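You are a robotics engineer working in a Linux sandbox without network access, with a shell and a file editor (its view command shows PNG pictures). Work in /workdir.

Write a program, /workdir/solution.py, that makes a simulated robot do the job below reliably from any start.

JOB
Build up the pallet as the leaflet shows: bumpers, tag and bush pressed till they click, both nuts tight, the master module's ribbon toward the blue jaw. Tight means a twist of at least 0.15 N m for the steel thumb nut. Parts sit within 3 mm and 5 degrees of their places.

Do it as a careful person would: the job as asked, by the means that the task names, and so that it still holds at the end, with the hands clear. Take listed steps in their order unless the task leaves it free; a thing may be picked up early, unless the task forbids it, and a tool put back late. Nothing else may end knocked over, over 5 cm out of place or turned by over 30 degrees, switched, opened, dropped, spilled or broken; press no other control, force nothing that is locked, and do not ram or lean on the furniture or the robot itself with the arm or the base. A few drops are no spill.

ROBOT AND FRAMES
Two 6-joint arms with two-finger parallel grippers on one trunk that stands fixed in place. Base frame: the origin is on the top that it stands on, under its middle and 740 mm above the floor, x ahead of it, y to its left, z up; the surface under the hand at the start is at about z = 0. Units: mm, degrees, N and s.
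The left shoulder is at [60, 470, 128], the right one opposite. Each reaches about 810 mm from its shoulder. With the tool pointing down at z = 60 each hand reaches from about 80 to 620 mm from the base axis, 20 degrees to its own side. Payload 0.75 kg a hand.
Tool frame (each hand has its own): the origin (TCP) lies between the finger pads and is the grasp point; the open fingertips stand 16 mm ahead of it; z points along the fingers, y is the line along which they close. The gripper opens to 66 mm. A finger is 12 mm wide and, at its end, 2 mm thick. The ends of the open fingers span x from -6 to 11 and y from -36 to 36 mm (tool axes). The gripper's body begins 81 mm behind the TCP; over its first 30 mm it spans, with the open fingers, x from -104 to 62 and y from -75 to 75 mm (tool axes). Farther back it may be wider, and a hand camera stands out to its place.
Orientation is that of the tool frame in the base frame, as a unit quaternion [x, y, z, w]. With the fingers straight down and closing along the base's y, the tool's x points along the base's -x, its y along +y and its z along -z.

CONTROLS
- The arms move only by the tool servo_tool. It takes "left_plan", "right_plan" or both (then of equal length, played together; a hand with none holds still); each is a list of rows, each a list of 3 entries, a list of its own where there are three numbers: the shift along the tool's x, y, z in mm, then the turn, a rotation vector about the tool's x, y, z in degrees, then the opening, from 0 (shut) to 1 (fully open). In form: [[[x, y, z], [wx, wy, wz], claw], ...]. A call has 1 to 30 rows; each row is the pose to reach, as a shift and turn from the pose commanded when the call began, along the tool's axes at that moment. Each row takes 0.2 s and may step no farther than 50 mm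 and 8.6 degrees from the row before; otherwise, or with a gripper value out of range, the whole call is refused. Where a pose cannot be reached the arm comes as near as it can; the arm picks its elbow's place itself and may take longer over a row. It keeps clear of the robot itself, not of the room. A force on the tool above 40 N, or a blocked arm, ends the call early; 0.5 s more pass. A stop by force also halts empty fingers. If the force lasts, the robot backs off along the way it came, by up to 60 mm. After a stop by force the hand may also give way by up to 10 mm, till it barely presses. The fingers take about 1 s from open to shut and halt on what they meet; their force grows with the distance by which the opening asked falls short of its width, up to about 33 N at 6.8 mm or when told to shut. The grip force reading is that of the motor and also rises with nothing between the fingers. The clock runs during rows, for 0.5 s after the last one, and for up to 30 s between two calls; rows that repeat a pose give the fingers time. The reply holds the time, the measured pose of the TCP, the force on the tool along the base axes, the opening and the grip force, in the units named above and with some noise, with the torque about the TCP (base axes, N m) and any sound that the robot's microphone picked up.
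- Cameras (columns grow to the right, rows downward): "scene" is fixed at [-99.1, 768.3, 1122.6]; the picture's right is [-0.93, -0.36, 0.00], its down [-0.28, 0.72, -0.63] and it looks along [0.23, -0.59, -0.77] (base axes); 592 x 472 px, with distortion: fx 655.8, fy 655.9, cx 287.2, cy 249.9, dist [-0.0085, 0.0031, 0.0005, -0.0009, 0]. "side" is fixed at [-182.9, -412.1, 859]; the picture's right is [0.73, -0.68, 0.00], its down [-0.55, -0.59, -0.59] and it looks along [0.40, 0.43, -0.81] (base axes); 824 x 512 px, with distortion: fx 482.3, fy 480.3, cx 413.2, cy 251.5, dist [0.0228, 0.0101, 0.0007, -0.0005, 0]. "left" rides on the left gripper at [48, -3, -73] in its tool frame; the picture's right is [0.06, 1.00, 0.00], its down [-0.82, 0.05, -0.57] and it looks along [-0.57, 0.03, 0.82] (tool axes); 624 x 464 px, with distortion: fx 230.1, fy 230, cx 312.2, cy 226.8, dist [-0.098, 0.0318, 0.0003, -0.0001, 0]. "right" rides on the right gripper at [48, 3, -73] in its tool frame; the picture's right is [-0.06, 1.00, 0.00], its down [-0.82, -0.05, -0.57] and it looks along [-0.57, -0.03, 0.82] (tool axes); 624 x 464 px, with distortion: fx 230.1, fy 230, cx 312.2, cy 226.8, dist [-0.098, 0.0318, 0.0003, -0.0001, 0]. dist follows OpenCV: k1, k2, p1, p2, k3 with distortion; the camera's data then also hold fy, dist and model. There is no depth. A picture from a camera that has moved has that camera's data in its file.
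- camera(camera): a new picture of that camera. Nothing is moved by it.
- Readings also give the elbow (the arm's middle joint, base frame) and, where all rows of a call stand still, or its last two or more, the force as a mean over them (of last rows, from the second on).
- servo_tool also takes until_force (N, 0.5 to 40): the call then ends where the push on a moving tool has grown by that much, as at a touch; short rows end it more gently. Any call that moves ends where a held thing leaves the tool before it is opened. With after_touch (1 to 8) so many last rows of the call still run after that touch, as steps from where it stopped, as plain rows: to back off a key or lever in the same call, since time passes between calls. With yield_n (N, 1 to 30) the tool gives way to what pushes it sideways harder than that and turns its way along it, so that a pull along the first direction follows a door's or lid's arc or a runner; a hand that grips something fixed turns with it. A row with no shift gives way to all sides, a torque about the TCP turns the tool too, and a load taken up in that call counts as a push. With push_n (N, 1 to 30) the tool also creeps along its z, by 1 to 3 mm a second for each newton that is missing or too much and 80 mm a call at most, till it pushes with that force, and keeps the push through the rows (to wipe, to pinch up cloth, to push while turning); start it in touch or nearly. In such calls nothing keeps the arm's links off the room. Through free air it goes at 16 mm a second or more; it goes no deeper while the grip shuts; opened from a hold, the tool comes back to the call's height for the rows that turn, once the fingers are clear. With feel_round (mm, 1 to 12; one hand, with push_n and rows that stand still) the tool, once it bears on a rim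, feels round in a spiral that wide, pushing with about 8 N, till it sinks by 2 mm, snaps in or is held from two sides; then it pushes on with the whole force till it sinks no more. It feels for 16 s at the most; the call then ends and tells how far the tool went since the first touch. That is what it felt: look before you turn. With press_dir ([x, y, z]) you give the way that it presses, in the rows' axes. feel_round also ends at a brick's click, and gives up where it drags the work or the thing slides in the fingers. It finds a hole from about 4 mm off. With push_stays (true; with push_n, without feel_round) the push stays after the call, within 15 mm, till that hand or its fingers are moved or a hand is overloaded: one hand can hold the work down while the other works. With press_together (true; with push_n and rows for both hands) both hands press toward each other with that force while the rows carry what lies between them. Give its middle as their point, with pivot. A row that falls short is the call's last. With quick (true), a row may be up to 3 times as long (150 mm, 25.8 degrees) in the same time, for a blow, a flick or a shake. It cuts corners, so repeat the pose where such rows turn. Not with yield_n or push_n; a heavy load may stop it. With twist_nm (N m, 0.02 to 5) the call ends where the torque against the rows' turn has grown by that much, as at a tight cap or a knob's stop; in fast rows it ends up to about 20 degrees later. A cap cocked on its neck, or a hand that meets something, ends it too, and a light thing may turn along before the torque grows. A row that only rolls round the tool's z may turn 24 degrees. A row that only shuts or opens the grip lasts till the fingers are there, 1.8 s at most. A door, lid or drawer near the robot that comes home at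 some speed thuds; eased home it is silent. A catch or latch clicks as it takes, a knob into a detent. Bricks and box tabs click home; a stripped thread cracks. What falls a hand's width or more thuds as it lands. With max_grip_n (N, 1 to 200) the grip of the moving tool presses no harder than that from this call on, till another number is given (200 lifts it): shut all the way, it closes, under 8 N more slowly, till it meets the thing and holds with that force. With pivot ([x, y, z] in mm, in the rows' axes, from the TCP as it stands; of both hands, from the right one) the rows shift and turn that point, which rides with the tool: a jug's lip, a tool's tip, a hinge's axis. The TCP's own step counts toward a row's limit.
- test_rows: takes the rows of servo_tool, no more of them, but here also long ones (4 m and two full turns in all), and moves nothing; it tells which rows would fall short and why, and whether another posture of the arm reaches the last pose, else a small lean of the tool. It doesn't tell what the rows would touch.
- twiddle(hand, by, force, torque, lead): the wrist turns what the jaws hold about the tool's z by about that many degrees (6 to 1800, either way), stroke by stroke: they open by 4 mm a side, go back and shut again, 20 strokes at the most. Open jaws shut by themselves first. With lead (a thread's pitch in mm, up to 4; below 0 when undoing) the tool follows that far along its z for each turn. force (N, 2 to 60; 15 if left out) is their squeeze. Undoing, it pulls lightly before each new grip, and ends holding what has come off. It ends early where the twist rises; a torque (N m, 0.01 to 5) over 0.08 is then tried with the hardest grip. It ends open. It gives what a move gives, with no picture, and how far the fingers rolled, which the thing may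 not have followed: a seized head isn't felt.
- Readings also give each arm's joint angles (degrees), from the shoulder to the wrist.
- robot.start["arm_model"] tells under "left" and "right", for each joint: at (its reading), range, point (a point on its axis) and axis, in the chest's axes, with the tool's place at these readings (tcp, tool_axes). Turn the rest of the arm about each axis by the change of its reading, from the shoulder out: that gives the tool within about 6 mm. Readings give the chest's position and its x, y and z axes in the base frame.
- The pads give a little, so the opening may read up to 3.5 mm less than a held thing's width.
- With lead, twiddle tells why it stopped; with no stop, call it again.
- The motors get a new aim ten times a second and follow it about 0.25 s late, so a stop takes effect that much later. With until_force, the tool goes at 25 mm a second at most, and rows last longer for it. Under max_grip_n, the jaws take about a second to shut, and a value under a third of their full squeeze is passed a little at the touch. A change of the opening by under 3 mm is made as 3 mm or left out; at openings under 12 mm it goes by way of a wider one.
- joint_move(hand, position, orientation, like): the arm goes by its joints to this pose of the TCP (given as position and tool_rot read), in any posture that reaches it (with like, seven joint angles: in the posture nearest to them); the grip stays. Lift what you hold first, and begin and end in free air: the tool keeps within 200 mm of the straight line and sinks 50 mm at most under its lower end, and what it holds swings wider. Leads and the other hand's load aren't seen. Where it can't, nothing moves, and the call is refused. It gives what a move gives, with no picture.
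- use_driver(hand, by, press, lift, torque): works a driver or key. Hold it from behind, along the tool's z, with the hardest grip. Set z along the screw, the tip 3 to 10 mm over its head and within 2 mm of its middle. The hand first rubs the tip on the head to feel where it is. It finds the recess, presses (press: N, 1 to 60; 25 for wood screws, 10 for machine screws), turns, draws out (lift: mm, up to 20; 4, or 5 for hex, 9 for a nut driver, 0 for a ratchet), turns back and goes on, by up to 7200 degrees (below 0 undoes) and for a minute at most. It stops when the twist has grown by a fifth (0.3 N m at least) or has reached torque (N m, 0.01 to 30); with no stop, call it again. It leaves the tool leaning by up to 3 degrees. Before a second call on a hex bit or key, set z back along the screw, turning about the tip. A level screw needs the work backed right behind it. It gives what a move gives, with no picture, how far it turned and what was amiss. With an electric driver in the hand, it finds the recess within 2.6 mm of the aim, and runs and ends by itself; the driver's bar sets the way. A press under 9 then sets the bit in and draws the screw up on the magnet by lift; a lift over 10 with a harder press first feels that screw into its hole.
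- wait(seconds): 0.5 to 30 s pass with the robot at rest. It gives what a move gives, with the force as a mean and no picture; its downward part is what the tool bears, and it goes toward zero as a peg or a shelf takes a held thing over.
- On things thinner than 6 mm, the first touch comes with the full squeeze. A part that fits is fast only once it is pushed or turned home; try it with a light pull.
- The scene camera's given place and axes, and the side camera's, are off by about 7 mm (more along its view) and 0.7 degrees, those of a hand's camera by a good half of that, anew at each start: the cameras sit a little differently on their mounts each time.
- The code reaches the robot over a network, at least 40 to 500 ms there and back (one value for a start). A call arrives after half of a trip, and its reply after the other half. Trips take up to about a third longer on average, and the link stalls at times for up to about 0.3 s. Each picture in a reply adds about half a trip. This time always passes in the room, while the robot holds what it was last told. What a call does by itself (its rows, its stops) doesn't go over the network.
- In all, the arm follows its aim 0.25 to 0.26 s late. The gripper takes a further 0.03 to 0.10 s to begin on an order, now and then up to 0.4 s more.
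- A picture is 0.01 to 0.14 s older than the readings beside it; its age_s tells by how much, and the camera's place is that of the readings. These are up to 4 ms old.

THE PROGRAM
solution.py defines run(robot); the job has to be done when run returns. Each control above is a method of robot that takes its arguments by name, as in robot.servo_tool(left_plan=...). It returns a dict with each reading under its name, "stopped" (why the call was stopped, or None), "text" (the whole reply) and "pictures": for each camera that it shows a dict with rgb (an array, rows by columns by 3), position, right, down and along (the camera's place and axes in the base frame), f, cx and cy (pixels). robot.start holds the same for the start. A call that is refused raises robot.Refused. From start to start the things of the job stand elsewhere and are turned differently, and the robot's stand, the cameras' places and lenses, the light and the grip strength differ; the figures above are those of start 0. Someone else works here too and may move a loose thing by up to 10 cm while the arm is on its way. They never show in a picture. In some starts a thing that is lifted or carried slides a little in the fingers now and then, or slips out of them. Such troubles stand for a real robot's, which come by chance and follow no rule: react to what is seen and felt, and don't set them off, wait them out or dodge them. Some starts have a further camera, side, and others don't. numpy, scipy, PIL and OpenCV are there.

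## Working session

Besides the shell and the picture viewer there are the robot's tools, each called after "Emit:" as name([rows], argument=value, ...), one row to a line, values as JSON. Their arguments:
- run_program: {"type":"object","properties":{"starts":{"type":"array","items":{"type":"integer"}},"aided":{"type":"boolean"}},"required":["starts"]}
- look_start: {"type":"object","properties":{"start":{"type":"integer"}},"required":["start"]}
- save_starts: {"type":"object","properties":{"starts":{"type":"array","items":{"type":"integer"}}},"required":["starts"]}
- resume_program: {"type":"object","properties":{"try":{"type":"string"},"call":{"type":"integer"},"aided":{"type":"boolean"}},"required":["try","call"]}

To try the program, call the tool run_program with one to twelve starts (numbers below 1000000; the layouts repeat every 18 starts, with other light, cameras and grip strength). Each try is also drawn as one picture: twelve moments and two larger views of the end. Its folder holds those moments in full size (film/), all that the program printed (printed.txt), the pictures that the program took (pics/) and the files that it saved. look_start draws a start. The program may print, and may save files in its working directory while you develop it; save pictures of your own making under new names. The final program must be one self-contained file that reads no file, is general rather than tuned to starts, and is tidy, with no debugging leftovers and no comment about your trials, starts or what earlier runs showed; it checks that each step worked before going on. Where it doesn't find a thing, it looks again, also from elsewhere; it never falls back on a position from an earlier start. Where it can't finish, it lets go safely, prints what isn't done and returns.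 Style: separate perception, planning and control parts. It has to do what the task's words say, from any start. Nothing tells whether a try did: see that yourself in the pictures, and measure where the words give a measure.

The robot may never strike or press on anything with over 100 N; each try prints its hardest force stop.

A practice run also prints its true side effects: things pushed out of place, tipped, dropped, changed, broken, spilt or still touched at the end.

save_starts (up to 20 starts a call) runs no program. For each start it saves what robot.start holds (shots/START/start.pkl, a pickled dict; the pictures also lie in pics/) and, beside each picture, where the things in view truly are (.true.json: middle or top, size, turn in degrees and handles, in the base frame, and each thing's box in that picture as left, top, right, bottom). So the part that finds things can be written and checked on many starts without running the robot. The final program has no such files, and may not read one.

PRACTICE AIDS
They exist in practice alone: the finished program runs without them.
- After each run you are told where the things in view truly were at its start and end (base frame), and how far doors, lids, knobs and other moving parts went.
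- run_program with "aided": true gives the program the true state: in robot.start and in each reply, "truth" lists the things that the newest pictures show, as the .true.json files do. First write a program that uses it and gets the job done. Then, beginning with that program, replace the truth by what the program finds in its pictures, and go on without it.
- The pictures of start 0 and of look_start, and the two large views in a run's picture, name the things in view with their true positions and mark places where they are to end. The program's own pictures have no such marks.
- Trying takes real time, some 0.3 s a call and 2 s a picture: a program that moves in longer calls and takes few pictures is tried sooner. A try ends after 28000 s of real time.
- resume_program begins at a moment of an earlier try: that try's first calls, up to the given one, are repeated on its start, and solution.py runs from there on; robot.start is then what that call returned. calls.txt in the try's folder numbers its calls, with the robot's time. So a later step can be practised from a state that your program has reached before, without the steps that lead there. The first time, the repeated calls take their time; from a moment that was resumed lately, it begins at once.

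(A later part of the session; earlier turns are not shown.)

```bash
cd /workdir; cat src/25_parts.py src/47_workplace.py
```

```text
def insert_shape():
    shape = Shape().block(0, 0, 0, 9.8, 44, 32, "foot").rectangle(0, 0, 13.5, 44, 32)
    for i in (1, -1):
        shape.block(20 * i, 0, 0, 13.3, 4, 32, "").block(0, 14 * i, 0, 13.3, 44, 4, "")
        shape.circle(10 * i, 0, 9.8, 2.5)
        for j in (1, -1):
            shape.line((22 * i, 16 * j, 0), (22 * i, 16 * j, 13.5))
    return shape


def plate_shape():
    shape = Shape().block(0, 0, 0, 8, 142, 54).circle(-62, -19, 8, 4.4)
    for x, y in ((-21.75, 0), (-1.75, 0), (19.25, 9), (19.25, -9)):
        shape.drum(x, y, 8, 17, 2, "")
    return shape.circle(58, 0, 8, 3.5).circle(-58, 0, 8, 3.5)


def nut_shape():
    shape = Shape().drum(0, 0, 5, 15, 12.55, "side foot").drum(0, 0, 0, 5, 6.9, "side foot")
    return shape.circle(0, 0, 15, 12.2).circle(0, 0, 15, 3.1).circle(0, 0, 0, 3.2)


def module_shape():
    shape = Shape(7.0).block(0, 0, 0, 1.8, 33.6, 21.6, "foot")
    shape.block(0, 0, 1.8, 11.4, 31.7, 20.2, "top foot").block(12, 2.7, 11, 24, 5, 5, "")
    shape.drum(3.8, 0, 11.4, 14.9, 7.9, "top").drum(3.8, 0, 14.9, 26.3, 4.8, "top")
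    return shape.rectangle(-10.5, 4.4, 11.4, 10.3, 7.2).rectangle(-10.3, -5, 11.4, 9.6, 7.8)


class Paint:
    """Spots on a part and the ranges of their warmth (red against blue), greenness and
    brightness."""

    def __init__(self, x, y, z, radius, warmth, green, bright=(0, 255)):
        self.spots = ring(x, y, z, radius)
        self.ranges = np.array([warmth, green, bright], float)

    def suits(self, colours):
        red, green, blue = np.moveaxis(colours, -1, 0)
        total = red + green + blue + 1e-3
        measures = np.stack([(red - blue) / total, (green - (red + blue) / 2) / total, total / 3],
                            axis=-1)
        return ((measures >= self.ranges[:, 0]) & (measures <= self.ranges[:, 1])).all(-1)


GREY = (-0.07, 0.09), (-0.04, 0.04)
BLUE = (-0.5, -0.17), (-0.12, 0.02)
ORANGE = (0.18, 0.6), (-0.12, 0.085)


class Kind:
    """A kind of part. `face` is the height of the face it is known by from above, `period`
    the turn after which it looks the same (0: it is round), `width` what lies between the
    fingers, which close along its y, and `hold` the fingertips' height above its foot.
    A sighting counts if the share `least` of its edges is borne out. When it topples, it
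    comes to rest at one of the tilts `falls`, and is then taken at the height `waist`."""

    def __init__(self, name, shape, paints, least, size, face, period, width, hold,
                 falls=(90,), waist=None):
        self.name, self.shape, self.paints, self.least = name, shape, paints, least
        self.length, self.breadth, self.height = size
        self.face, self.period, self.width, self.hold = face, period, width, hold
        self.radius = np.hypot(*size[:2]) / 2 if period else size[0] / 2
        self.falls, self.waist = falls, waist or self.height / 2
        self.outline = np.vstack([shape.edge_points(np.array([0, 0, 1e4]), 2e-4)[0], (0, 0, 0)])

    def turned(self, angle):
        """The same kind with its shape turned about its z, so that it topples onto another
        side when it is tilted about its y."""
        other, spin = copy.copy(self), flat_pose(0, 0, 0, angle)
        other.shape = Shape(self.shape.contrast).add(self.shape, spin)
        other.outline = carry(spin, self.outline)
        if angle % 180:
            other.length, other.breadth, other.width = self.breadth, self.length, self.length
        return other

    def bottom(self, placed):
        """The height of the lowest point of such a part."""
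        return carry(placed, self.outline)[:, 2].min()

    def lying(self, x, y, floor, bearing, tilt):
        """The pose of such a part on the floor, with its middle over a place and its axis
        tilted toward a bearing."""
        tilted = pose(rotation=turn((0, tilt, 0))) @ pose((0, 0, -self.height / 2))
        return flat_pose(x, y, floor - self.bottom(tilted), bearing) @ tilted

    def ways_to_lie(self, place, tilts):
        """Poses at a place, about 30 degrees apart, each with the kind turned to suit it."""
        sides = [self] + [self.turned(angle) for angle in range(90, self.period, 90)]
        return [(kind, kind.lying(*place, bearing, tilt)) for tilt in tilts
                for kind in (sides if 45 < tilt < 180 else [self])
                for bearing in range(0, 360 if tilt % 180 else self.period or 1, 30)]


BUMPER = Kind("corner bumper",
              Shape().drum(0, 0, 0, 12.9, 12.0).drum(0, 0, 12.9, 14, 11.1, "").circle(0, 0, 0, 4.2),
              [Paint(0, 0, 14, 6, (0.1, 0.5), (0.055, 0.2))],
              0.55, (24, 24, 14), 13, 0, 24, 3.5, (90, 180))
TARGET = Kind("switch target",
              Shape(6.0).block(0, 0, 0, 11.9, 30, 14)
              .circle(9, 0, 11.9, 2.5).circle(-9, 0, 11.9, 2.5),
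              [Paint(0, 0, 12, 4, *GREY, (50, 255))], 0.6, (30, 14, 12), 12, 180, 14, 3)
TAG = Kind("data tag",
           Shape().drum(0, 0, 0, 12, 11.9).circle(0, 0, 13, 8.1).circle(0, 0, 13, 6.3),
           [Paint(0, 0, 13, 10, *BLUE)], 0.55, (24, 24, 13), 13, 0, 24, 5.5, (90, 180))
BUSH = Kind("sleeve bush",
            Shape(7.0).drum(0, 0, 1.2, 13.3, 10.93, "side foot")
            .circle(0, 0, 14, 10.93).circle(0, 0, 13.3, 7.9),
            [Paint(0, 0, 14, 10, (0.04, 0.4), (0.01, 0.12))],
            0.5, (22, 22, 14), 14, 0, 22, 5.5, (90, 180))
PILLAR = Kind("spacer pillar", Shape().drum(0, 0, 0, 20, 8.9).circle(0, 0, 20, 3.3),
              [Paint(0, 0, 20, 6, (-0.03, 0.18), (-0.02, 0.06), (90, 255))],
              0.52, (18, 18, 20), 20, 0, 18, 5)
PLATE = Kind("nest plate", plate_shape(),
             [Paint(0, 0, 8, 24, *GREY, (75, 255)),
              Paint(-62, -19, 8, 1.5, (0.12, 0.6), (-0.15, 0.085)),
              Paint(-62, -19, 8, 6.9, (-0.1, 0.17), (-0.05, 0.05))],
             0.42, (142, 54, 17), 8, 360, 54, 2, ())
NUT = Kind("steel thumb nut", nut_shape(), [Paint(0, 0, 15, 8, *GREY, (60, 255))],
           0.42, (26, 26, 15), 15, 0, 26, 5, (40, 90, 180), 10)
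JAW = Kind("jaw block",
           Shape().block(0, 0, 0, 20.8, 14.9, 29.8)
           .circle(0, 9, 20.8, 2.5).circle(0, -9, 20.8, 2.5),
           [Paint(0, 0, 21, 4, *BLUE)], 0.55, (15, 30, 21), 21, 180, 30, 6)
INSERT = Kind("nest insert", insert_shape(), [Paint(0, 0, 9.8, 5, *ORANGE)],
              0.55, (44, 32, 14), 12, 180, 32, 3, (90, 180))
MODULE = Kind("master module", module_shape(),
              [Paint(12.5, -6.5, 11.4, 1.8, (0.08, 0.6), (-0.25, 0.01)),
               Paint(-10.5, 4.4, 11.4, 2.7, (-0.07, 0.16), (-0.07, 0.04), (80, 255)),
               Paint(-10.3, -5, 11.4, 3, (-0.1, 0.15), (0.01, 0.4), (0, 150))],
              0.45, (34, 22, 27), 11.4, 360, 22, 5.5, (90, 113, 135, 180), 6.5)
SLEEVE = Kind("lens sleeve", Shape(4.0).drum(0, 0, 0.4, 23, 7.38).circle(0, 0, 23, 5.32),
              [Paint(0, 0, 23, 6.2, (-0.12, 0.12), (-0.06, 0.06), (0, 100))],
              0.6, (15, 15, 23), 23, 0, 15, 13)
KINDS = (BUMPER, TARGET, TAG, BUSH, PILLAR, PLATE, NUT, JAW, INSERT, MODULE, SLEEVE)


ASKEW = 6.0         # a part that is tilted by more than this isn't taken for upright


class Part:
    """A part with its pose in the base frame, the covariance of that pose, and how well
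    the last picture of it bore the pose out."""

    def __init__(self, kind, placed, spread, support):
        self.kind, self.pose, self.spread, self.support = kind, placed, spread, support

    @property
    def position(self):
        """Where its foot is, or would be if it stood upright round the same middle."""
        half = (0, 0, self.kind.height / 2)
        return carry(self.pose, half) - half

    @property
    def askew(self):
        return tilt_of(self.pose) > ASKEW

    @property
    def toppled(self):
        return tilt_of(self.pose) > 30 and bool(self.kind.falls)

    @property
    def top(self):
        half = np.array([self.kind.length, self.kind.breadth, self.kind.height]) / 2
        return self.position[2] + half[2] + np.abs(self.pose[2, :3]) @ half

    @property
    def merit(self):
        """Decides between sightings in one place; a large part explains more."""
        return self.support * self.kind.radius ** 0.3


class Held:
    """A part between the fingers: its pose in the tool's axes, as meant and as it is, how well
    a picture bore that out, and where the part was taken from."""

    def __init__(self, kind, meant, tool, origin):
        self.kind, self.meant, self.origin = kind, meant, origin
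        self.pose, self.support = inverse(tool) @ origin, None
        self.pose = self.squared()

    def squared(self):
        """The pose, with the part flat against the fingers and midway between them."""
        return nudged(self.meant, twist_between(self.meant, self.pose) * (1, 0, 1, 0, 1, 0))


class Step:
    """A part's seat in the pallet's axes, the height at which the part first meets what
    guides it there, how it is finished, and the earlier step whose part carries the seat."""

    def __init__(self, kind, seat, entry, finish=None, host=None):
        self.kind, self.seat, self.entry = kind, pose(seat), entry
        self.finish, self.host = finish, host

    def __str__(self):
        return "{} at ({:g}, {:g})".format(self.kind.name, *self.seat[:2, 3])


def leaflet():
    """The leaflet's stages in their order. Within a stage the order is free."""
    bush = Step(BUSH, (0, 58, DECK), 17.9, "click")
    plate = Step(PLATE, (0, 0, 34), 49.3)
    insert = Step(INSERT, (-11.75, 0, 42), 51, host=plate)
    return [[Step(BUMPER, (x, y, DECK), 23, "click") for x in (-66, 66) for y in (-66, 66)],
            [Step(TARGET, (26, -58, DECK), 23)],
            [Step(TAG, (-26, -58, DECK), 17.9, "click")],
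            [bush],
            [Step(PILLAR, (x, 0, DECK), 49.3) for x in (-58, 58)],
            [plate],
            [Step(NUT, (x, 0, 42), 49.3, "screw") for x in (-58, 58)],
            [insert],
            [Step(JAW, (19.25, 0, 42), 51, host=plate)],
            [Step(MODULE, (-11.75, 0, 51.8), 55.5, host=insert)],
            [Step(SLEEVE, (0, 58, 17), 28, host=bush)]]


# ======================================================================================
# Perception: what is known of the workplace
# ======================================================================================

class Workplace:
    """The pallet with what is mounted on it, the loose parts, and where the table is bare."""

    BARE_CENTRE, BARE_RADIUS, BARE_PITCH = np.array([260.0, 0.0]), 240, 4.0
    LEAFLET_GAP = 170.0     # the leaflet stands at least this far behind the pallet's middle

    def __init__(self, calibration):
        self.calibration = calibration
        self.base_shape = pallet_shape()
        self.mounted = {}       # the pose of each step's part in the pallet's axes
        self.loose = []
        self.homes = []         # the parts as they stood at first
        self.pallet_known = True
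        self.upset = False      # whether the part that is needed may have been toppled
        self.refused = []       # sides and tool poses that have proved bad
        cells = int(2 * self.BARE_RADIUS / self.BARE_PITCH)
        self.bare = np.zeros((cells, cells), bool)

    @property
    def pallet(self):
        return self.calibration.pallet

    def seat(self, step):
        if step.host is None:
            return self.pallet @ step.seat
        return self.pallet @ self.mounted[step.host] @ inverse(step.host.seat) @ step.seat

    def mounted_things(self, *but):
        return [(step.kind.shape, self.pallet @ placed)
                for step, placed in self.mounted.items() if step not in but]

    def things(self, but=None):
        return ([(self.base_shape, self.pallet)] + self.mounted_things()
                + [(part.kind.shape, part.pose) for part in self.loose if part is not but])

    def over_pallet(self, position, margin=0.0):
        return np.abs(carry(inverse(self.pallet), position)[:2]).max() < 80 + margin

    def within_work(self, position):
        return position[0] < self.pallet[0, 3] + self.LEAFLET_GAP

    def top_along(self, start, end, radius):
        """The height of the highest thing within the radius of a level way."""
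        posts = [(part.position, part.kind.radius, part.top) for part in self.loose]
        posts += [((self.pallet @ placed)[:3, 3], step.kind.radius, placed[2, 3] + step.kind.height)
                  for step, placed in self.mounted.items()]
        posts += [(self.pallet[:3, 3], 115, 23)]
        posts += [(carry(self.pallet, (x, 0, 0)), 5, 50) for x in (-58, 58)]
        way, top = end[:2] - start[:2], TRAY_RIM
        for position, size, height in posts:
            share = np.clip((position[:2] - start[:2]) @ way / (way @ way + 1e-6), 0, 1)
            if norm(start[:2] + share * way - position[:2]) < radius + size:
                top = max(top, height)
        return top

    # ---- the pallet and what is on it

    def see_pallet(self, view, extra=()):
        """Follows the pallet, which slides when it is pushed; tells whether it was seen."""
        for slide in (0.7, 5.0):
            self.calibration.loosen(slide)
            if view.sight_pallet(self.base_shape, self.mounted_things() + list(extra)):
                self.pallet_known = True
                return True
        self.pallet_known = False
        return False

    def find_pallet_anew(self, view):
        """Looks all over a picture for the pallet with what is mounted on it."""
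        assembly = pallet_shape()
        for step, placed in self.mounted.items():
            assembly.add(step.kind.shape, placed)
        fit = find_pallet(view, assembly)
        if fit:
            self.calibration.loosen(5.0)
            self.calibration.expect_pallet(fit.placed)
        return bool(fit) and self.see_pallet(view)

    def see_host(self, view, step, extra=()):
        """Measures where the part that carries a step's seat lies within its play."""
        host = step.host
        fit = view.fit(host.kind.shape, self.pallet @ self.mounted[host],
                       variances(0.5, 0.5, 0.2, 0.1, 0.1, 0.5 if host.kind.period else 0.1),
                       self.mounted_things(host) + list(extra))
        trace("host", fit.support, fit.count, twist_between(self.pallet @ host.seat, fit.placed))  #dev
        if fit.support > host.kind.least and fit.count > 30:
            self.mount(host, fit.placed)

    def mount(self, step, placed):
        local = inverse(self.pallet) @ placed
        yaw = wrap(yaw_of(local), step.kind.period) if step.kind.period else 0.0
        self.mounted[step] = flat_pose(*local[:2, 3], step.seat[2, 3], yaw)

    def see_at_seat(self, view, step, height):
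        """The step's part as it is seen at about this height over its seat, or None."""
        kind, things = step.kind, [(self.base_shape, self.pallet)] + self.mounted_things(step)
        spin = 2.0 if kind.period else 0.1
        guess = pose((0, 0, height)) @ self.seat(step)
        close, wide = (view.fit(kind.shape, guess, spread, things)
                       for spread in (variances(0.8, 0.8, 1.2, 1.5, 1.5, spin),
                                      variances(3, 3, 4, 9, 9, 2 * spin)))
        trace("at seat", [(f.support, f.count, twist_between(self.seat(step), f.placed)) for f in (close, wide)])  #dev
        fit = wide if wide.support > max(close.support + 0.15, kind.least + 0.1) else close
        coloured = any(view.has_colours(kind, placed, True) for placed in (fit.placed, guess))
        if fit.support > (0.65 * kind.least if coloured else 0.8):
            return Part(kind, fit.placed, fit.spread, fit.support)
        return None

    # ---- loose parts

    def parts_of(self, kind):
        return [part for part in self.loose if part.kind.name == kind.name]

    def see_parts(self, view, kinds):
        """Notes the parts of these kinds that lie about; returns them."""
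        found = [part for part in find_parts(view, kinds) if not self.over_pallet(part.position)
                 and self.within_work(part.position)]
        for old in self.loose:
            rivals = [part for part in found if overlap(part, old) and part.kind is not old.kind]
            if rivals:      # the earlier sighting has to stand up to this picture, too
                fit = view.fit(old.kind.shape, old.pose, variances(2, 2, 2, 0.7, 0.7, 1))
                old.support = (old.support + fit.support) / 2
                found = [part for part in found if part not in rivals or part.merit > old.merit]
        self.loose = found + [old for old in self.loose
                              if not any(overlap(part, old) for part in found)]
        trace("found", [(p.kind.name[-6:], p.support) for p in found])  #dev
        return found

    def see_plate(self, view):
        """Looks for the nest plate, which may have fallen askew, even onto the pallet."""
        others = [part for part in self.loose if part.kind is not PLATE]
        found = [find_plate(view, dot, self.mounted_things())
                 for dot in dots_in(view) if self.within_work(dot)]
        found = [part for part in found if part] or self.see_parts(view, [PLATE])
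        self.loose = others + sorted(found, key=lambda part: part.support)[-1:]

    def see_on_pallet(self, views, kind):
        """Looks for a part that has fallen onto the pallet or onto what is mounted there.
        One view doesn't tell its height, so it has to suit two of them."""
        found, things = [], self.mounted_things()
        slip = variances(1, 1, 1, 1, 1, 1 if kind.period else 0.1)
        for view, floor in itertools.product(views, np.arange(DECK, 66, 7)):
            for lead in find_parts(view, [kind], floor, self.pallet[:3, 3], 100, 6):
                for other in set(views) - {view}:
                    fit = other.fit(kind.shape, lead.pose, lead.spread + slip, things)
                    if fit.support > kind.least and other.has_colours(kind, fit.placed):
                        found.append(Part(kind, fit.placed, fit.spread,
                                          view.support(kind.shape, fit.placed, things)))
        found = [part for part in found if part.support > 0.85 * kind.least
                 and self.over_pallet(part.position) and self.vacant(part.position, kind)]
        trace("on pallet", kind.name, [(p.position, tilt_of(p.pose), p.support) for p in found])  #dev
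        self.loose += sorted(found, key=lambda part: part.support)[-1:]

    def vacant(self, place, kind):
        """Whether no known part is where the middle of one that stood at this place would be."""
        return clearance([place + (0, 0, kind.height / 2)], self.things()[1:]) > 4

    def floor_at(self, place):
        """The height of what a part that has fallen at this place would lie on."""
        if not self.over_pallet(place):
            return TRAY
        for step, placed in self.mounted.items():
            x, y, _ = np.abs(carry(inverse(self.pallet @ placed), place))
            if step.kind is PLATE and x < PLATE.length / 2 and y < PLATE.breadth / 2:
                return placed[2, 3] + PLATE.face
        return DECK

    def suspects(self, view, kind):
        """Places where the view shows what may be a part of this kind that isn't known yet."""
        def unexplained(place):
            return (self.within_work(place) and self.floor_at(place) == place[2]
                    and self.vacant(place, kind))

        def distance(place):
            return norm(place[:2] - view.tool[:2, 3])

        yield from filter(unexplained, [np.r_[part.position[:2], TRAY]
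                                        for part in find_parts(view, [kind])])
        for floor in (TRAY, DECK, DECK + PILLAR.height + PLATE.face):
            places = [place for place in busy_places(view, kind, floor)
                      if unexplained(place) and distance(place) < 130
                      and view.hue_share(kind, place + (0, 0, kind.height / 2)) > 0.1]
            for place in sorted(places[:8], key=distance)[:4]:
                part = self.identify([view], kind, place)
                if part:
                    yield np.r_[part.position[:2], floor]

    def identify(self, views, kind, place):
        near = [thing for thing in self.things() if clearance([place], [thing]) < 35]
        part = identify(views, kind, place, near, (0,) + kind.falls, 1)
        if part is None and len(views) > 1:     # it may be propped against something
            part = identify(views, kind, place, near, (20, 65, 115, 135, 155), 7)
        return part

    def see_again(self, view, part, just_seen=False):
        """Refines a part's pose; tells whether the part is still there."""
        kind, slip = part.kind, 1.0 if just_seen else 4.0
        spread = part.spread + variances(slip, slip, slip / 2, slip / 6, slip / 6,
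                                         slip / 2 if kind.period else 0.1)
        fit = view.fit(kind.shape, part.pose, spread, self.things(part))
        trace("again", kind.name, fit.support, fit.count, twist_between(part.pose, fit.placed))  #dev
        if fit.support < 0.72 and not part.askew:
            rivals = find_parts(view, [kind], part.position[2], part.position, kind.radius + 25)
            if any(rival.support > fit.support + 0.1 and overlap(rival, part)
                   and norm(rival.position[:2] - fit.placed[:2, 3]) > 2 for rival in rivals):
                return False
        if (fit.support > 0.38 if part.toppled
                else fit.support > 0.9 * kind.least and view.has_colours(kind, fit.placed, True)):
            part.pose, part.spread, part.support = fit.placed, fit.spread, fit.support
            return True
        return just_seen and fit.support > 0.55 * kind.least

    def see_held(self, view, held):
        """Measures how a part lies in the fingers; tells whether it is seen there."""
        kind, things = held.kind, self.mounted_things()
        if held.support:
            support = view.support(kind.shape, view.tool @ held.pose, things)
            trace("still", support, held.support)  #dev
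            if support > 0.78 * held.support:
                return True
        spin = 0.7 if kind.period else 0.1
        close, wide = (view.fit(kind.shape, view.tool @ held.squared(), spread, things)
                       for spread in (variances(0.9, 0.4, 0.9, 0.8, 2.5, spin),
                                      variances(3, 0.5, 3, 1.2, 10, spin)))
        fit = wide if wide.support > max(close.support + 0.06, kind.least) else close
        trace("held", [close.support, wide.support], fit.count, twist_between(view.tool @ held.meant, fit.placed))  #dev
        if fit.support < 0.7 * kind.least:
            return False
        held.pose, held.support = inverse(view.tool) @ fit.placed, fit.support
        return True

    def free_places(self, part):
        """Places and yaws that have room for this part, because parts were taken from there."""
        kind, others = part.kind, [other for other in self.loose if other is not part]
        if kind.period and not part.toppled:
            return [(home.position, yaw_of(home.pose) + flip) for home in self.homes
                    if home.kind is kind for flip in (0, 180)]
        return [(home.position, yaw) for home in self.homes for yaw in range(0, 360, 30)
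                if all(norm((home.position - other.position)[:2])
                       > other.kind.radius + kind.radius + 20 for other in others)]

    # ---- the bare table

    def see_table(self, views):
        """Marks the cells that show the colour of the table behind the pallet."""
        tops = [TopView(view, 0, self.BARE_PITCH, self.BARE_CENTRE, self.BARE_RADIUS)
                for view in views]
        for top in tops:
            rows, columns = np.nonzero(top.valid)
            places = top.place(rows[:, None], columns[:, None])
            colours = top.image[top.valid]
            tints = colours / (colours.sum(1, keepdims=True) + 1)
            x, y = (places - self.pallet[:2, 3]).T
            beside = (np.abs(x) > 120) & (np.abs(x) < 160) & (np.abs(y) < 70)
            if beside.sum() > 40:
                alike = np.linalg.norm(tints - np.median(tints[beside], axis=0), axis=1) < 0.035
                alike &= colours.sum(1) > 0.65 * np.median(colours[beside].sum(1))
                self.bare[self._cells(places[alike])] = True

    def _cells(self, places):
        cells = np.rint((places - self.BARE_CENTRE + self.BARE_RADIUS) / self.BARE_PITCH)
        cells = cells.astype(int).clip(0, len(self.bare) - 1)
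        return cells[..., 1], cells[..., 0]

    def room_at(self, places, but=None):
        """How far the table is bare round these places."""
        bare = cv2.medianBlur(self.bare.astype(np.uint8), 3)
        room = cv2.distanceTransform(np.pad(bare[1:-1, 1:-1], 1), cv2.DIST_L2, 5)
        room = room[self._cells(places)] * self.BARE_PITCH
        for part in self.loose:
            if part is not but:
                room = np.minimum(room, np.linalg.norm(places - part.position[:2], axis=-1)
                                  - part.kind.radius)
        return room
```

```bash
cd /workdir; cat src/70_hand.py src/50_planning.py
```

```text
# ======================================================================================
# Control: what a hand does with parts
# ======================================================================================

class Setback(Exception):
    """Something went other than planned; what was under way has to be begun afresh."""


def raised(T, by):
    return pose((0, 0, by)) @ T


def backed(tool, by):
    return tool @ pose((0, 0, -by))


class Hand:
    """Takes, carries, mounts and finishes parts, guided by its camera and by what it feels."""

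    CLEARANCE = 18.0        # between what is carried and what it passes over
    STIFFNESS = 2.0         # of the arm against a push from below, N per mm
    SWING = 160.0           # how far the wrist rolls either way in a stroke
    PITCH = 1.0             # of the studs' thread
    TIGHT = 0.235           # N m as read, which includes the wrist's friction

    def __init__(self, arm, workplace):
        self.arm, self.workplace = arm, workplace
        self.held = None
        self.unloaded = 0.0     # what the arm reads as its bearing in free air

    # ---- moving

    def checked(self, done, goal=None):
        if self.held and self.arm.width < self.held.kind.width - 5:
            kind, self.held = self.held.kind, None
            raise Setback("the {} slipped out of the fingers".format(kind.name))
        if not done and self.arm.reply["stopped"]:
            raise Setback("the arm was stopped by a force")
        if not done:
            self.workplace.refused.append((self.arm.side, self.arm.tool if goal is None else goal))
            raise Setback("the {} arm fell short of its goal".format(self.arm.side))

    def go(self, *goals, **options):
        self.checked(self.arm.move(*goals, **options), goals[-1])
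        self.unloaded = self.arm.bearing()

    def travel(self, goal, opening=None):
        """Goes up, across and down, clear of all that lies on the way."""
        start, hanging, radius = self.arm.tool, TIP_Z, 55.0
        lean = max(tilt_of(start @ DOWN), tilt_of(goal @ DOWN))
        if self.held:
            size = self.held.kind.radius
            hanging = self.held.pose[2, 3] + 2 + size * np.sin(lean * RAD)
            radius = max(radius, size + 15)
        if lean > 15:
            hanging, radius = max(hanging, 30), 150.0
        way = [start, *(off_mast(T) for T in (start, goal) if norm(T[:2, 3]) < TURNING_ROOM), goal]
        level = hanging + self.CLEARANCE + max(self.workplace.top_along(a[:3, 3], b[:3, 3], radius)
                                               for a, b in zip(way, way[1:]))
        way = [raised(T, max(level - T[2, 3], 0)) for T in way]
        if start[2, 3] < level - 4:
            self.go(way[0], speed=20, rest=0)
        self.go(*way[1:], speed=36, opening=opening)
        if level > goal[2, 3]:
            self.go(goal, speed=20)

    def load(self):
        return self.arm.bearing() - self.unloaded

    def miss(self, goal):
        """The shift and the turn about the upright from the goal to the held part, or to
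        the tool if none is held."""
        here = self.arm.tool @ self.held.pose if self.held else self.arm.tool
        return here[:3, 3] - goal[:3, 3], yaw_of(here @ inverse(goal))

    def lower(self, goal, most, stride=2.5, patience=3, gate=None):
        """Steps down to the goal, steering towards it and pressing with about `most` newtons
        at most; ends at a click, too. It passes the height `gate` only when well in line.
        Returns how far above the goal it ended."""
        sounds, wound = len(self.arm.sounds), np.zeros(3)
        for _ in range(30):
            (x, y, height), spin = self.miss(goal)
            spare = most - self.load()
            patience -= spare < 1.5
            trace("  low", np.r_[x, y, height, spin], self.load(), self.arm.tool[2, 3] - self.arm.calibration.tool(self.arm.side, self.arm.aim)[2, 3], self.arm.sounds[sounds:])  #dev
            if height < 0.4 or patience < 0 or self.clicked(sounds):
                break
            down = min(stride, height + 0.6, max(spare / self.STIFFNESS, -1))
            if gate is not None and height > gate and np.hypot(x, y) > 1.5:
                down = min(down, max(height - gate - 2, 0))
            steer = np.array([-x, -y, -spin])
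            if self.load() > 3.5:       # in touch, steering only winds up the arm's springs
                steer = np.clip(wound + steer, -2.5, 2.5) - wound
                wound += steer
            self.checked(self.arm.nudge((*steer[:2], -down), steer[2]))
        return self.miss(goal)[0][2]

    def settle(self, goal):
        """Brings the tool close to a goal in free air."""
        self.go(goal, speed=5)
        for _ in range(4):
            shift = self.miss(goal)[0]
            trace("  centre", shift)  #dev
            if norm(shift * (1, 1, 0.5)) < 1.0:
                break
            self.checked(self.arm.nudge(-shift))

    def ease(self):
        """Nearly stops pressing down, without pulling."""
        for _ in range(3):
            if self.load() < 5:
                break
            self.arm.nudge((0, 0, (self.load() - 3) / (1.1 * self.STIFFNESS)))

    def clicked(self, since):
        """Whether a part was heard to snap in, and not to pop out again."""
        heard = " ".join(self.arm.sounds[since:])
        return heard.rfind("snap") > heard.rfind("pop")

    # ---- taking and letting go

    def confirm(self, transfer, just_seen=False):
        part = transfer.part
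        if not self.workplace.see_again(self.arm.look(), part, just_seen):
            self.workplace.loose.remove(part)
            self.workplace.refused.append((self.arm.side, transfer.grasp))
            raise Setback("the {} isn't where it was seen".format(part.kind.name))

    def pick(self, transfer):
        part, kind = transfer.part, transfer.part.kind
        opening = min(kind.width + PICK_GAP, FULL_OPENING)
        self.travel(backed(transfer.grasp, 60), opening)
        self.confirm(transfer)
        self.go(backed(transfer.grasp, min(part.top + TIP_Z + 8 - transfer.grasp[2, 3], 35)))
        self.confirm(transfer, just_seen=True)
        for _ in range(4):
            self.go(backed(transfer.grasp, 3), speed=10)
            if -2.8 < self.lower(raised(transfer.grasp, 0.6), 6, patience=0) < 1.4:
                break
        self.arm.set_opening(0)
        trace("closed", self.arm.width, twist_between(transfer.grasp, self.arm.tool))  #dev
        self.workplace.loose.remove(part)
        self.workplace.upset = True
        if not -4.5 < self.arm.width - kind.width < 2:
            self.arm.set_opening(opening)
            raise Setback("the fingers didn't close on the {}".format(kind.name))
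        meant = inverse(transfer.grasp) @ transfer.source
        if not part.toppled:
            meant = inverse(grasp_on(kind, np.eye(4), transfer.grip, transfer.lean))
        self.held = Held(kind, meant, self.arm.tool, transfer.source)

    def let_go(self):
        kind, self.held = self.held.kind, None
        self.ease()
        self.arm.set_opening(min(kind.width + RELEASE_GAP, FULL_OPENING))
        self.go(raised(self.arm.tool, kind.height + 18), speed=12)

    def holding_at(self, goal, height=0.0):
        """The tool's pose that puts the held part at this height over the goal."""
        return raised(goal, height) @ inverse(self.held.pose)

    def set_down(self, spot):
        kind = self.held.kind
        self.travel(self.holding_at(spot, 25))
        self.workplace.see_held(self.arm.look(), self.held)
        self.go(self.holding_at(spot, 9), speed=8)
        self.lower(raised(spot, 3), 10, patience=1)
        self.lower(raised(spot, -15), 5, patience=0)
        placed = self.arm.tool @ self.held.pose
        if tilt_of(spot) < 5 and tilt_of(self.held.origin) < 30:
            placed = flat_pose(*placed[:2, 3], min(placed[2, 3], spot[2, 3] + 2), yaw_of(placed))
            self.workplace.loose.append(Part(kind, placed, variances(1, 1, 1, 1, 1, 1), 1.0))
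        self.let_go()

    # ---- mounting

    def look_at(self, step):
        """Measures the held part, the pallet and the step's seat in one picture."""
        view, workplace, in_hand = self.arm.look(), self.workplace, []
        if self.held:
            if not workplace.see_held(view, self.held):
                raise Setback("the {} doesn't lie right in the fingers".format(step.kind.name))
            in_hand = [(self.held.kind.shape, view.tool @ self.held.pose)]
        if not workplace.see_pallet(view, in_hand):
            raise Setback("the pallet isn't where it was seen")
        if step.host:
            workplace.see_host(view, step, in_hand)
        return view

    def insert(self, step, seat_turn):
        """Brings the held part onto its guides and down to its seat."""
        def seat(offset=(0, 0)):
            return pose((*offset, 0)) @ self.workplace.seat(step) @ flat_pose(0, 0, 0, seat_turn)

        entry, stalls = step.entry - step.seat[2, 3], []
        self.travel(self.holding_at(seat(), entry + 22))
        self.workplace.calibration.loosen(0, self.arm.side)
        self.look_at(step)
        while len(stalls) < 9:
            offset = likeliest_offset(stalls)
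            self.go(self.holding_at(seat(offset), entry + 11), speed=12)
            self.go(self.holding_at(seat(offset), entry + 4), speed=5)
            self.look_at(step)
            short = self.lower(raised(seat(offset), entry - 4), 7, patience=2, gate=4)
            stalls.append(self.miss(seat())[0][:2])
            if step.finish == "screw":
                if self.start_thread(raised(seat(offset), entry - 4), short):
                    return
            elif short < 2.3 and self.push_home(step, seat(offset)):
                return
            self.ease()
            self.go(raised(self.arm.tool, entry + 8 - self.miss(seat())[0][2]), speed=8)
        raise Setback("the {} doesn't go in".format(step))

    def push_home(self, step, seat):
        """Pushes a part along its guides; tells whether it went down to its seat."""
        clicks = step.finish == "click"
        short = self.lower(raised(seat, -6), 18 if clicks else 6, 4.0, 1) - 6
        if short > 2.2:
            short = self.lower(raised(seat, -6), 18 if clicks else 11, 2.0, 4) - 6
        trace("seated", step.kind.name[-6:], self.miss(seat)[0])  #dev
        return short < 3.0

    def start_thread(self, goal, short):
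        """Gives a nut that rests on its stud a first turn; tells whether it stayed down."""
        trace("seated", "mb nut", self.miss(goal)[0])  #dev
        if short < 1.9 or short < 4.5 and norm(self.miss(goal)[0][:2]) < 1.2:
            self.arm.roll(min(self.SWING - self.arm.rolled, 60), pace=10, twist_nm=0.1)
            trace("rolled", self.miss(goal)[0])  #dev
            return self.miss(goal)[0][2] < short + 1.0
        self.ease()
        self.arm.roll(-10)
        return False

    def hover(self, step, turn_by):
        """Goes over a mounted part as if it had just been let go."""
        kind, seat = step.kind, self.workplace.seat(step) @ flat_pose(0, 0, 0, turn_by)
        self.travel(raised(grasp_on(kind, seat, 0), kind.height + 18), FULL_OPENING)

    def press(self, step, turn_by):
        """Presses on the top of a part with both fingertips."""
        def top(height):
            seat = self.workplace.seat(step) @ flat_pose(0, 0, 0, turn_by)
            return seat @ pose((TIP_X, 0, step.kind.height + TIP_Z + height)) @ DOWN

        self.travel(top(22), step.kind.width - 5)
        self.look_at(step)
        self.go(top(6), speed=5)
        sounds = len(self.arm.sounds)
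        self.lower(top(-8), 6, patience=0, gate=9)
        for _ in range(20):
            if self.load() > 27 or self.clicked(sounds) or self.miss(top(-4))[0][2] < 0:
                break
            self.checked(self.arm.nudge((0, 0, -min(3, (30 - self.load()) / self.STIFFNESS))))
            trace("  press", self.miss(top(0))[0], self.load(), self.arm.reply.get("heard"))  #dev
        if not self.clicked(sounds):
            self.arm.push(30)
        trace("pushed", self.miss(top(0))[0], self.arm.bearing(), self.arm.reply.get("heard"))  #dev
        above = raised(self.arm.tool, 28)
        self.go(above, speed=12)
        self.go(above, opening=step.kind.width + RELEASE_GAP)

    def screw(self, step):
        """Turns a nut down stroke by stroke till it stops, then slowly with a fresh grip;
        tells whether it took the twist that makes it tight."""
        arm, kind = self.arm, step.kind
        height, twist, stopped = step.entry - step.seat[2, 3] - 1.5, 0.0, False

        def grip(above=0.0):
            middle = self.workplace.seat(step)[:3, 3]
            middle[2] += max(height, 0) + kind.hold + 0.5 + TIP_Z + above
            return hand_pose(middle, arm.chain.heading(middle) + self.SWING)

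        self.travel(grip(25), kind.width + RELEASE_GAP)
        self.look_at(step)
        for _ in range(16):
            self.settle(grip())
            arm.set_opening(0)
            if arm.width < kind.width - 6:
                break
            start = arm.rolled
            if stopped:
                twist = self.twist_slowly()
                stopped = twist > self.TIGHT / 2
            else:
                stopped = not arm.roll(self.SWING - start, pace=12, twist_nm=0.08)
            height -= self.PITCH * (arm.rolled - start) / 360
            trace("stroke", stopped, arm.rolled - start, twist, arm.width, height, self.miss(grip())[0])  #dev
            arm.set_opening(kind.width + RELEASE_GAP)
            if twist > self.TIGHT:
                break
            arm.roll(-self.SWING - arm.rolled)
            self.look_at(step)
        arm.set_opening(kind.width + RELEASE_GAP)
        self.go(raised(arm.tool, 30), speed=12)
        return twist > self.TIGHT

    def twist_slowly(self):
        """Rolls on in small steps, over the knurls if need be; returns the twist reached."""
        twists, width = [0.0, 0.0], self.arm.width
        for _ in range(11):
            self.arm.roll(3, pace=3)
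            twists = sorted(twists + [self.arm.torque[2]])[-2:]
            trace("twist", self.arm.torque[2], self.arm.width)  #dev
            if np.mean(twists) > 1.2 * self.TIGHT or self.arm.width < width - 1.5:
                break
        return float(np.mean(twists))


# ======================================================================================
# Planning: which hand takes which part where, and how it is turned
# ======================================================================================

PICK_GAP, RELEASE_GAP = 16.0, 11.0      # how much wider than a part the fingers open
TURNING_ROOM = 160.0                    # between the mast's axis and a hand that turns
NEVER = 1000.0                          # the cost of what can't be done


def grasp_on(kind, placed, grip, lean=0.0):
    """The tool's pose for taking a part, turned by `grip` against it. A nut is held near the
    axis that the wrist rolls about, other parts in the middle of the fingertips."""
    if tilt_of(placed) <= ASKEW:
        half = (0, 0, kind.height / 2)
        placed = flat_pose(*carry(placed, half) - half, yaw_of(placed))
    tips = pose((0, 0, kind.hold + 0.05 * abs(lean)), turn((0, lean, 0)) @ turn((0, 0, grip)))
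    return placed @ tips @ pose((1.5 if kind is NUT else TIP_X, 0, TIP_Z)) @ DOWN


def grasp_across(kind, placed, grip, lean):
    """The tool's pose for taking a toppled part by its waist, leaning the way that it lies."""
    rotation = turn((0, 0, bearing_of(placed))) @ turn((0, lean, 0)) @ turn((0, 0, grip))
    waist = carry(placed, (0, 0, kind.waist))
    tips = np.clip(waist[2] - kind.bottom(placed) - 5, 0.5, 5)
    return pose(waist, rotation) @ pose((TIP_X, 0, TIP_Z - tips)) @ DOWN


def equal_turns(kind):
    return np.arange(0, 360, kind.period or 15)


def finger_points(opening):
    """Points round the lower part of both fingers, in the tool's axes."""
    return np.array([(x, side * (opening / 2 + y), TIP_Z - up)
                     for up in (0, 7, 14, 22, 32, 45) for side in (1, -1)
                     for x in (-1.5 - 0.37 * up, TIP_X, 8.4 + 0.2 * up)
                     for y in (0.1 * up, 2 + 0.44 * up)])


def off_mast(tool):
    """The nearest pose at which the hand can turn any way without meeting the mast."""
    place = tool[:2, 3]
    return pose((*place * max(TURNING_ROOM / norm(place) - 1, 0), 0)) @ tool


def likeliest_offset(stalls):
    """Where a seat most likely lies from where it is seen, given the offsets at which a part
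    didn't go in."""
    places = np.array(list(itertools.product(np.arange(-8, 9) * 0.3, repeat=2)))
    chance = np.exp(-0.5 * (places ** 2).sum(1) / 1.0 ** 2)
    for stall in stalls:
        chance *= 1 - 0.6 * np.exp(-0.5 * ((places - stall) ** 2).sum(1) / 0.6 ** 2)
    return places[chance.argmax()]


class Transfer:
    """A hand takes a part, whose axes are first turned by `source_turn`, with the given grip
    and lean. It goes to a step's seat, turned by `seat_turn`, or else to a spot on the table."""

    def __init__(self, cost, side, part, grip, source_turn, step=None, seat_turn=0.0, spot=None,
                 lean=0.0):
        self.cost, self.side, self.part, self.grip, self.lean = cost, side, part, grip, lean
        self.source_turn, self.step, self.seat_turn, self.spot = source_turn, step, seat_turn, spot

    @property
    def source(self):
        return self.part.pose @ flat_pose(0, 0, 0, self.source_turn)

    @property
    def grasp(self):
        grasp = grasp_across if self.part.toppled else grasp_on
        return grasp(self.part.kind, self.source, self.grip, self.lean)


class Planner:
    """Weighs the ways of moving a part by how well the arms reach and the fingers fit."""

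    BODY = np.array([(x, y, -81) for x in np.linspace(-104, 75, 16)
                     for y in np.linspace(-75, 75, 13)]
                    + [(66, y, -60) for y in np.linspace(-24, 24, 5)])      # and the camera
    # The grip, the lean at the pick and the most lean back at the set-down:
    RIGHTING = ((0, 0, 43), (0, 32, 43), (180, 0, 32), (180, 43, 32))
    LEANING = tuple(itertools.product((0, 180), (-34, -22, 0, 22, 34), (43,)))

    def __init__(self, workplace, chains):
        self.workplace, self.chains = workplace, chains

    def strain(self, side, tool, least_slack=0.0):
        """A cost for how near a pose comes to the arm's limits, the robot or the leaflet."""
        chain = self.chains[side]
        roll = abs(wrap(yaw_of(tool @ DOWN) - chain.heading(tool[:3, 3])))
        slack = chain.slack(pose((0, 0, 12)) @ tool)
        if roll > 166 or slack < least_slack:
            return NEVER
        body = carry(tool, self.BODY)
        forearm = np.linspace(carry(tool, chain.wrist), chain.shoulder, 20)
        mast = min(MAST.clearance(body).min(), MAST.clearance(forearm).min() - 25)
        if mast < 2:
            return NEVER
        behind = body - self.workplace.pallet[:3, 3]
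        gaps = [mast - 9, chain.span(tool[:3, 3]) - 138 - 50 * np.sin(min(roll, 90) * RAD),
                (self.workplace.LEAFLET_GAP + 0.3 * body[:, 2] - behind[:, 0]
                 + np.maximum(np.abs(behind[:, 1]) - 260, 0)).min()]
        gaps += [-10 for other, there in self.workplace.refused if other == side
                 and norm(there[:2, 3] - tool[:2, 3]) < 25
                 and abs(yaw_of(there @ inverse(tool))) < 20]
        return (2 * sum(max(10 - gap, 0) for gap in gaps) + 0.3 * max(roll - 150, 0)
                + 0.3 * max(40 - slack, 0) + 0.01 * (600 - slack))

    def crowding(self, tool, opening, things):
        """A cost for how near the open fingers come to other things."""
        gap = clearance(carry(tool, finger_points(opening)), things + [(MAST, pose())], 170)
        return 2 * max(6 - gap, 0) + 10 * max(1 - gap, 0)

    def grasp_costs(self, side, kind, placed, grip, gap, things, least_slack=0.0):
        """The cost of holding a part at a pose, for each turn that leaves it the same."""
        costs = []
        for angle in equal_turns(kind):
            tool = grasp_on(kind, placed @ flat_pose(0, 0, 0, angle), grip)
            cost = self.strain(side, tool, least_slack)
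            if cost < NEVER:
                cost += self.crowding(tool, min(kind.width + gap, FULL_OPENING), things)
            costs.append(cost)
        return np.array(costs)

    def seat_costs(self, side, step, grip):
        """As above at a seat, where the camera should stand over the pallet's middle."""
        kind, seat = step.kind, self.workplace.seat(step)
        costs = self.grasp_costs(side, kind, seat, grip, RELEASE_GAP,
                                 self.workplace.mounted_things(step, step.host), 10)
        entry = pose((0, 0, step.entry - seat[2, 3])) @ grasp_on(kind, seat, grip)
        costs += NEVER * (self.chains[side].slack(entry) < 10)
        x, y = step.seat[:2, 3]
        askew = np.abs(wrap(equal_turns(kind) + grip - np.arctan2(y, x) / RAD))
        return costs + askew * (0.08 if np.hypot(x, y) > 30 else 0.0)

    def pick_costs(self, side, part, grip):
        return self.grasp_costs(side, part.kind, part.pose, grip, PICK_GAP,
                                self.workplace.things(part))

    def ways(self, kind):
        return [(side, grip) for side in self.chains
                for grip in ((0, 180) if kind.period == 360 else (0,))]

    def next_transfer(self, steps):
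        """The easiest transfer that does one of the steps, or else prepares it; or None."""
        sightings = self.workplace.parts_of(steps[0].kind)
        parts = sorted(sightings, key=lambda part: -part.support)[:len(steps)]
        standing = [part for part in parts if not part.askew]
        transfer = self.plain_transfer(steps, standing) if standing else None
        return transfer or next(filter(None, map(self.leaning_transfer, parts)), None)

    def plain_transfer(self, steps, parts):
        """The easiest transfer of one of these parts with an upright tool, or None."""
        kind = steps[0].kind
        turns, direct = equal_turns(kind), []
        picks = {(part, way): self.pick_costs(way[0], part, way[1]) + 10 * (1 - part.support)
                 for part in parts for way in self.ways(kind)}
        seats = {(step, way): self.seat_costs(way[0], step, way[1])
                 for step in steps for way in self.ways(kind)}
        for (part, way), pick in picks.items():
            if self.workplace.over_pallet(part.position):
                pick = pick + NEVER         # it may sit askew there; the table squares it
            for step in steps:
                swing = (yaw_of(self.workplace.seat(step)) + turns[None]
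                         - yaw_of(part.pose) - turns[:, None])
                costs = pick[:, None] + seats[step, way][None] + 0.015 * np.abs(wrap(swing))
                first, second = np.unravel_index(costs.argmin(), costs.shape)
                direct.append(Transfer(costs.min(), way[0], part, way[1], turns[first], step,
                                       turns[second]))
        best = min(direct, key=lambda transfer: transfer.cost)
        if best.cost < 60:
            return best
        onward = {way: min(seats[step, way].min() for step in steps) for way in self.ways(kind)}
        relay = self.relay(kind, picks, onward)
        best = relay if relay and relay.cost + 25 < best.cost else best
        return best if best.cost < NEVER else None

    def stance(self, step):
        """The hand that best gets at a mounted part, and how it is turned against the seat."""
        costs = {side: self.seat_costs(side, step, 0) for side in self.chains}
        side = min(costs, key=lambda side: costs[side].min())
        return side, equal_turns(step.kind)[costs[side].argmin()]

    def relay(self, kind, picks, onward):
        """The easiest transfer to a bare spot from which a hand can go on to a seat."""
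        things, turns, best = self.workplace.things(), equal_turns(kind), None
        for spot, tightness in self.bare_spots(kind):
            there = {(side, grip): self.grasp_costs(side, kind, spot, grip, PICK_GAP, things)
                     for side, grip in onward}
            rest = tightness + min(there[way].min() + onward[way] for way in onward)
            for (part, way), pick in picks.items():
                cost = pick.min() + there[way].min() + rest
                if best is None or cost < best.cost:
                    best = Transfer(cost, way[0], part, way[1], turns[pick.argmin()],
                                    spot=spot @ flat_pose(0, 0, 0, turns[there[way].argmin()]))
        return best

    def leaning_cost(self, side, tool, part):
        """The cost of holding a part with a tool that may lean."""
        cost = self.strain(side, tool, 10)
        if cost < NEVER:
            body, things = carry(tool, self.BODY), self.workplace.things(part)
            room = min(clearance(body, things), body[:, 2].min() - TRAY_RIM)
            cost += NEVER * (room < 3) + 2 * max(12 - room, 0)
            cost += self.crowding(tool, part.kind.width + PICK_GAP, things)
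        return cost

    def leaning_transfer(self, part):
        """The easiest transfer with a leaning tool to a free place, or None. A toppled part
        is taken leaning one way and set down leaning the other way."""
        kind, options, tilt = part.kind, [], tilt_of(part.pose) * part.toppled
        next_rest = max([0] + [fall for fall in kind.falls if fall < tilt - 10])
        spins = [0] if 10 < tilt < 170 else equal_turns(kind)
        leans = self.RIGHTING if part.toppled else self.LEANING
        places = self.workplace.free_places(part)
        if tilt < 100:      # a part that will be left on its side might roll off the bare table
            places += [(spot[:3, 3], yaw_of(spot) + angle) for spot, tightness
                       in self.bare_spots(kind, part) if tightness < 20
                       for angle in range(0, 360, 180 if kind.period else 60)]
        for side, (grip, lean, back) in itertools.product(self.chains, leans):
            picks = [Transfer(0, side, part, grip, spin, lean=lean) for spin in spins]
            pick = self.easiest([(self.leaning_cost(side, pick.grasp, part), pick, pick.grasp)
                                 for pick in picks])
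            if pick is None:
                continue
            left = max(tilt - lean - back, 0)
            cost = (pick.cost + 0.3 * (abs(lean) + left) + 60 * (left > 25)
                    + 200 * (left > next_rest + 25))
            for place, bearing in places:
                spot = kind.lying(*place, bearing, left)
                tool = spot @ inverse(pick.source) @ pick.grasp
                transfer = Transfer(0, side, part, grip, pick.source_turn, spot=spot, lean=lean)
                options.append((cost + self.leaning_cost(side, tool, part), transfer, tool))
        return self.easiest(options)

    def easiest(self, options):
        """Of (cost, transfer, tool pose) triples, the cheapest transfer that can be done."""
        for cost, transfer, tool in sorted(options, key=lambda option: option[0]):
            if cost < NEVER and self.chains[transfer.side].reaches(tool):
                transfer.cost = cost
                return transfer
        return None

    def outlooks(self, place):
        """A hand, and poses from which its camera sees a place aslant from three sides."""
        height = self.workplace.top_along(place, place, 80) + 58
        options = []
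        for side, first in itertools.product(self.chains, range(0, 60, 20)):
            pairs = [[flat_pose(*place[:2], height, yaw + flip) @ pose((-20, 0, 0)) @ DOWN
                      for flip in (0, 180)] for yaw in (first - 60, first, first + 60)]
            tools = [min(pair, key=lambda tool: self.strain(side, tool)) for pair in pairs]
            options.append((sum(self.strain(side, tool) for tool in tools), side, tools))
        _, side, tools = min(options, key=lambda option: option[0])
        return side, [tool for tool in tools if self.strain(side, tool) < 60]

    def bare_spots(self, kind, leaving=None):
        """Poses on the bare table within both hands' reach, each with a cost for tightness."""
        x, y = np.meshgrid(np.arange(110, 420, 8.0), np.arange(-120, 121, 8.0))
        places = np.c_[x.ravel(), y.ravel()]
        slack = np.array([min(chain.slack(hand_pose((*place, 45), 0))
                              for chain in self.chains.values()) for place in places])
        places, slack = places[slack > 5], slack[slack > 5]
        wide = min(kind.width + PICK_GAP, FULL_OPENING) / 2 + 4
        outline = np.array([(i * kind.length / 2, j * kind.breadth / 2, 0)
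                            for i in np.linspace(-1, 1, 9) for j in (-1, 0, 1)]
                           + [(i, j * wide, 0) for i in (-6, 6) for j in (-1, 1)])
        spots = []
        for yaw in range(0, kind.period or 1, 15):
            if kind.period:
                covered = places[:, None] + carry(flat_pose(0, 0, 0, yaw), outline)[:, :2]
                room = self.workplace.room_at(covered, leaving).min(1)
            else:
                room = self.workplace.room_at(places, leaving) - wide
            tightness = 2 * np.maximum(16 - room, 0) + NEVER * (room < 4)
            rank = (tightness + 0.3 * np.maximum(40 - slack, 0)
                    + np.maximum(165 - np.linalg.norm(places, axis=1), 0))
            spots += [(flat_pose(*places[k], 0, yaw), tightness[k])
                      for k in np.argsort(rank)[:3 if kind.period else 8] if rank[k] < NEVER]
        return spots
```

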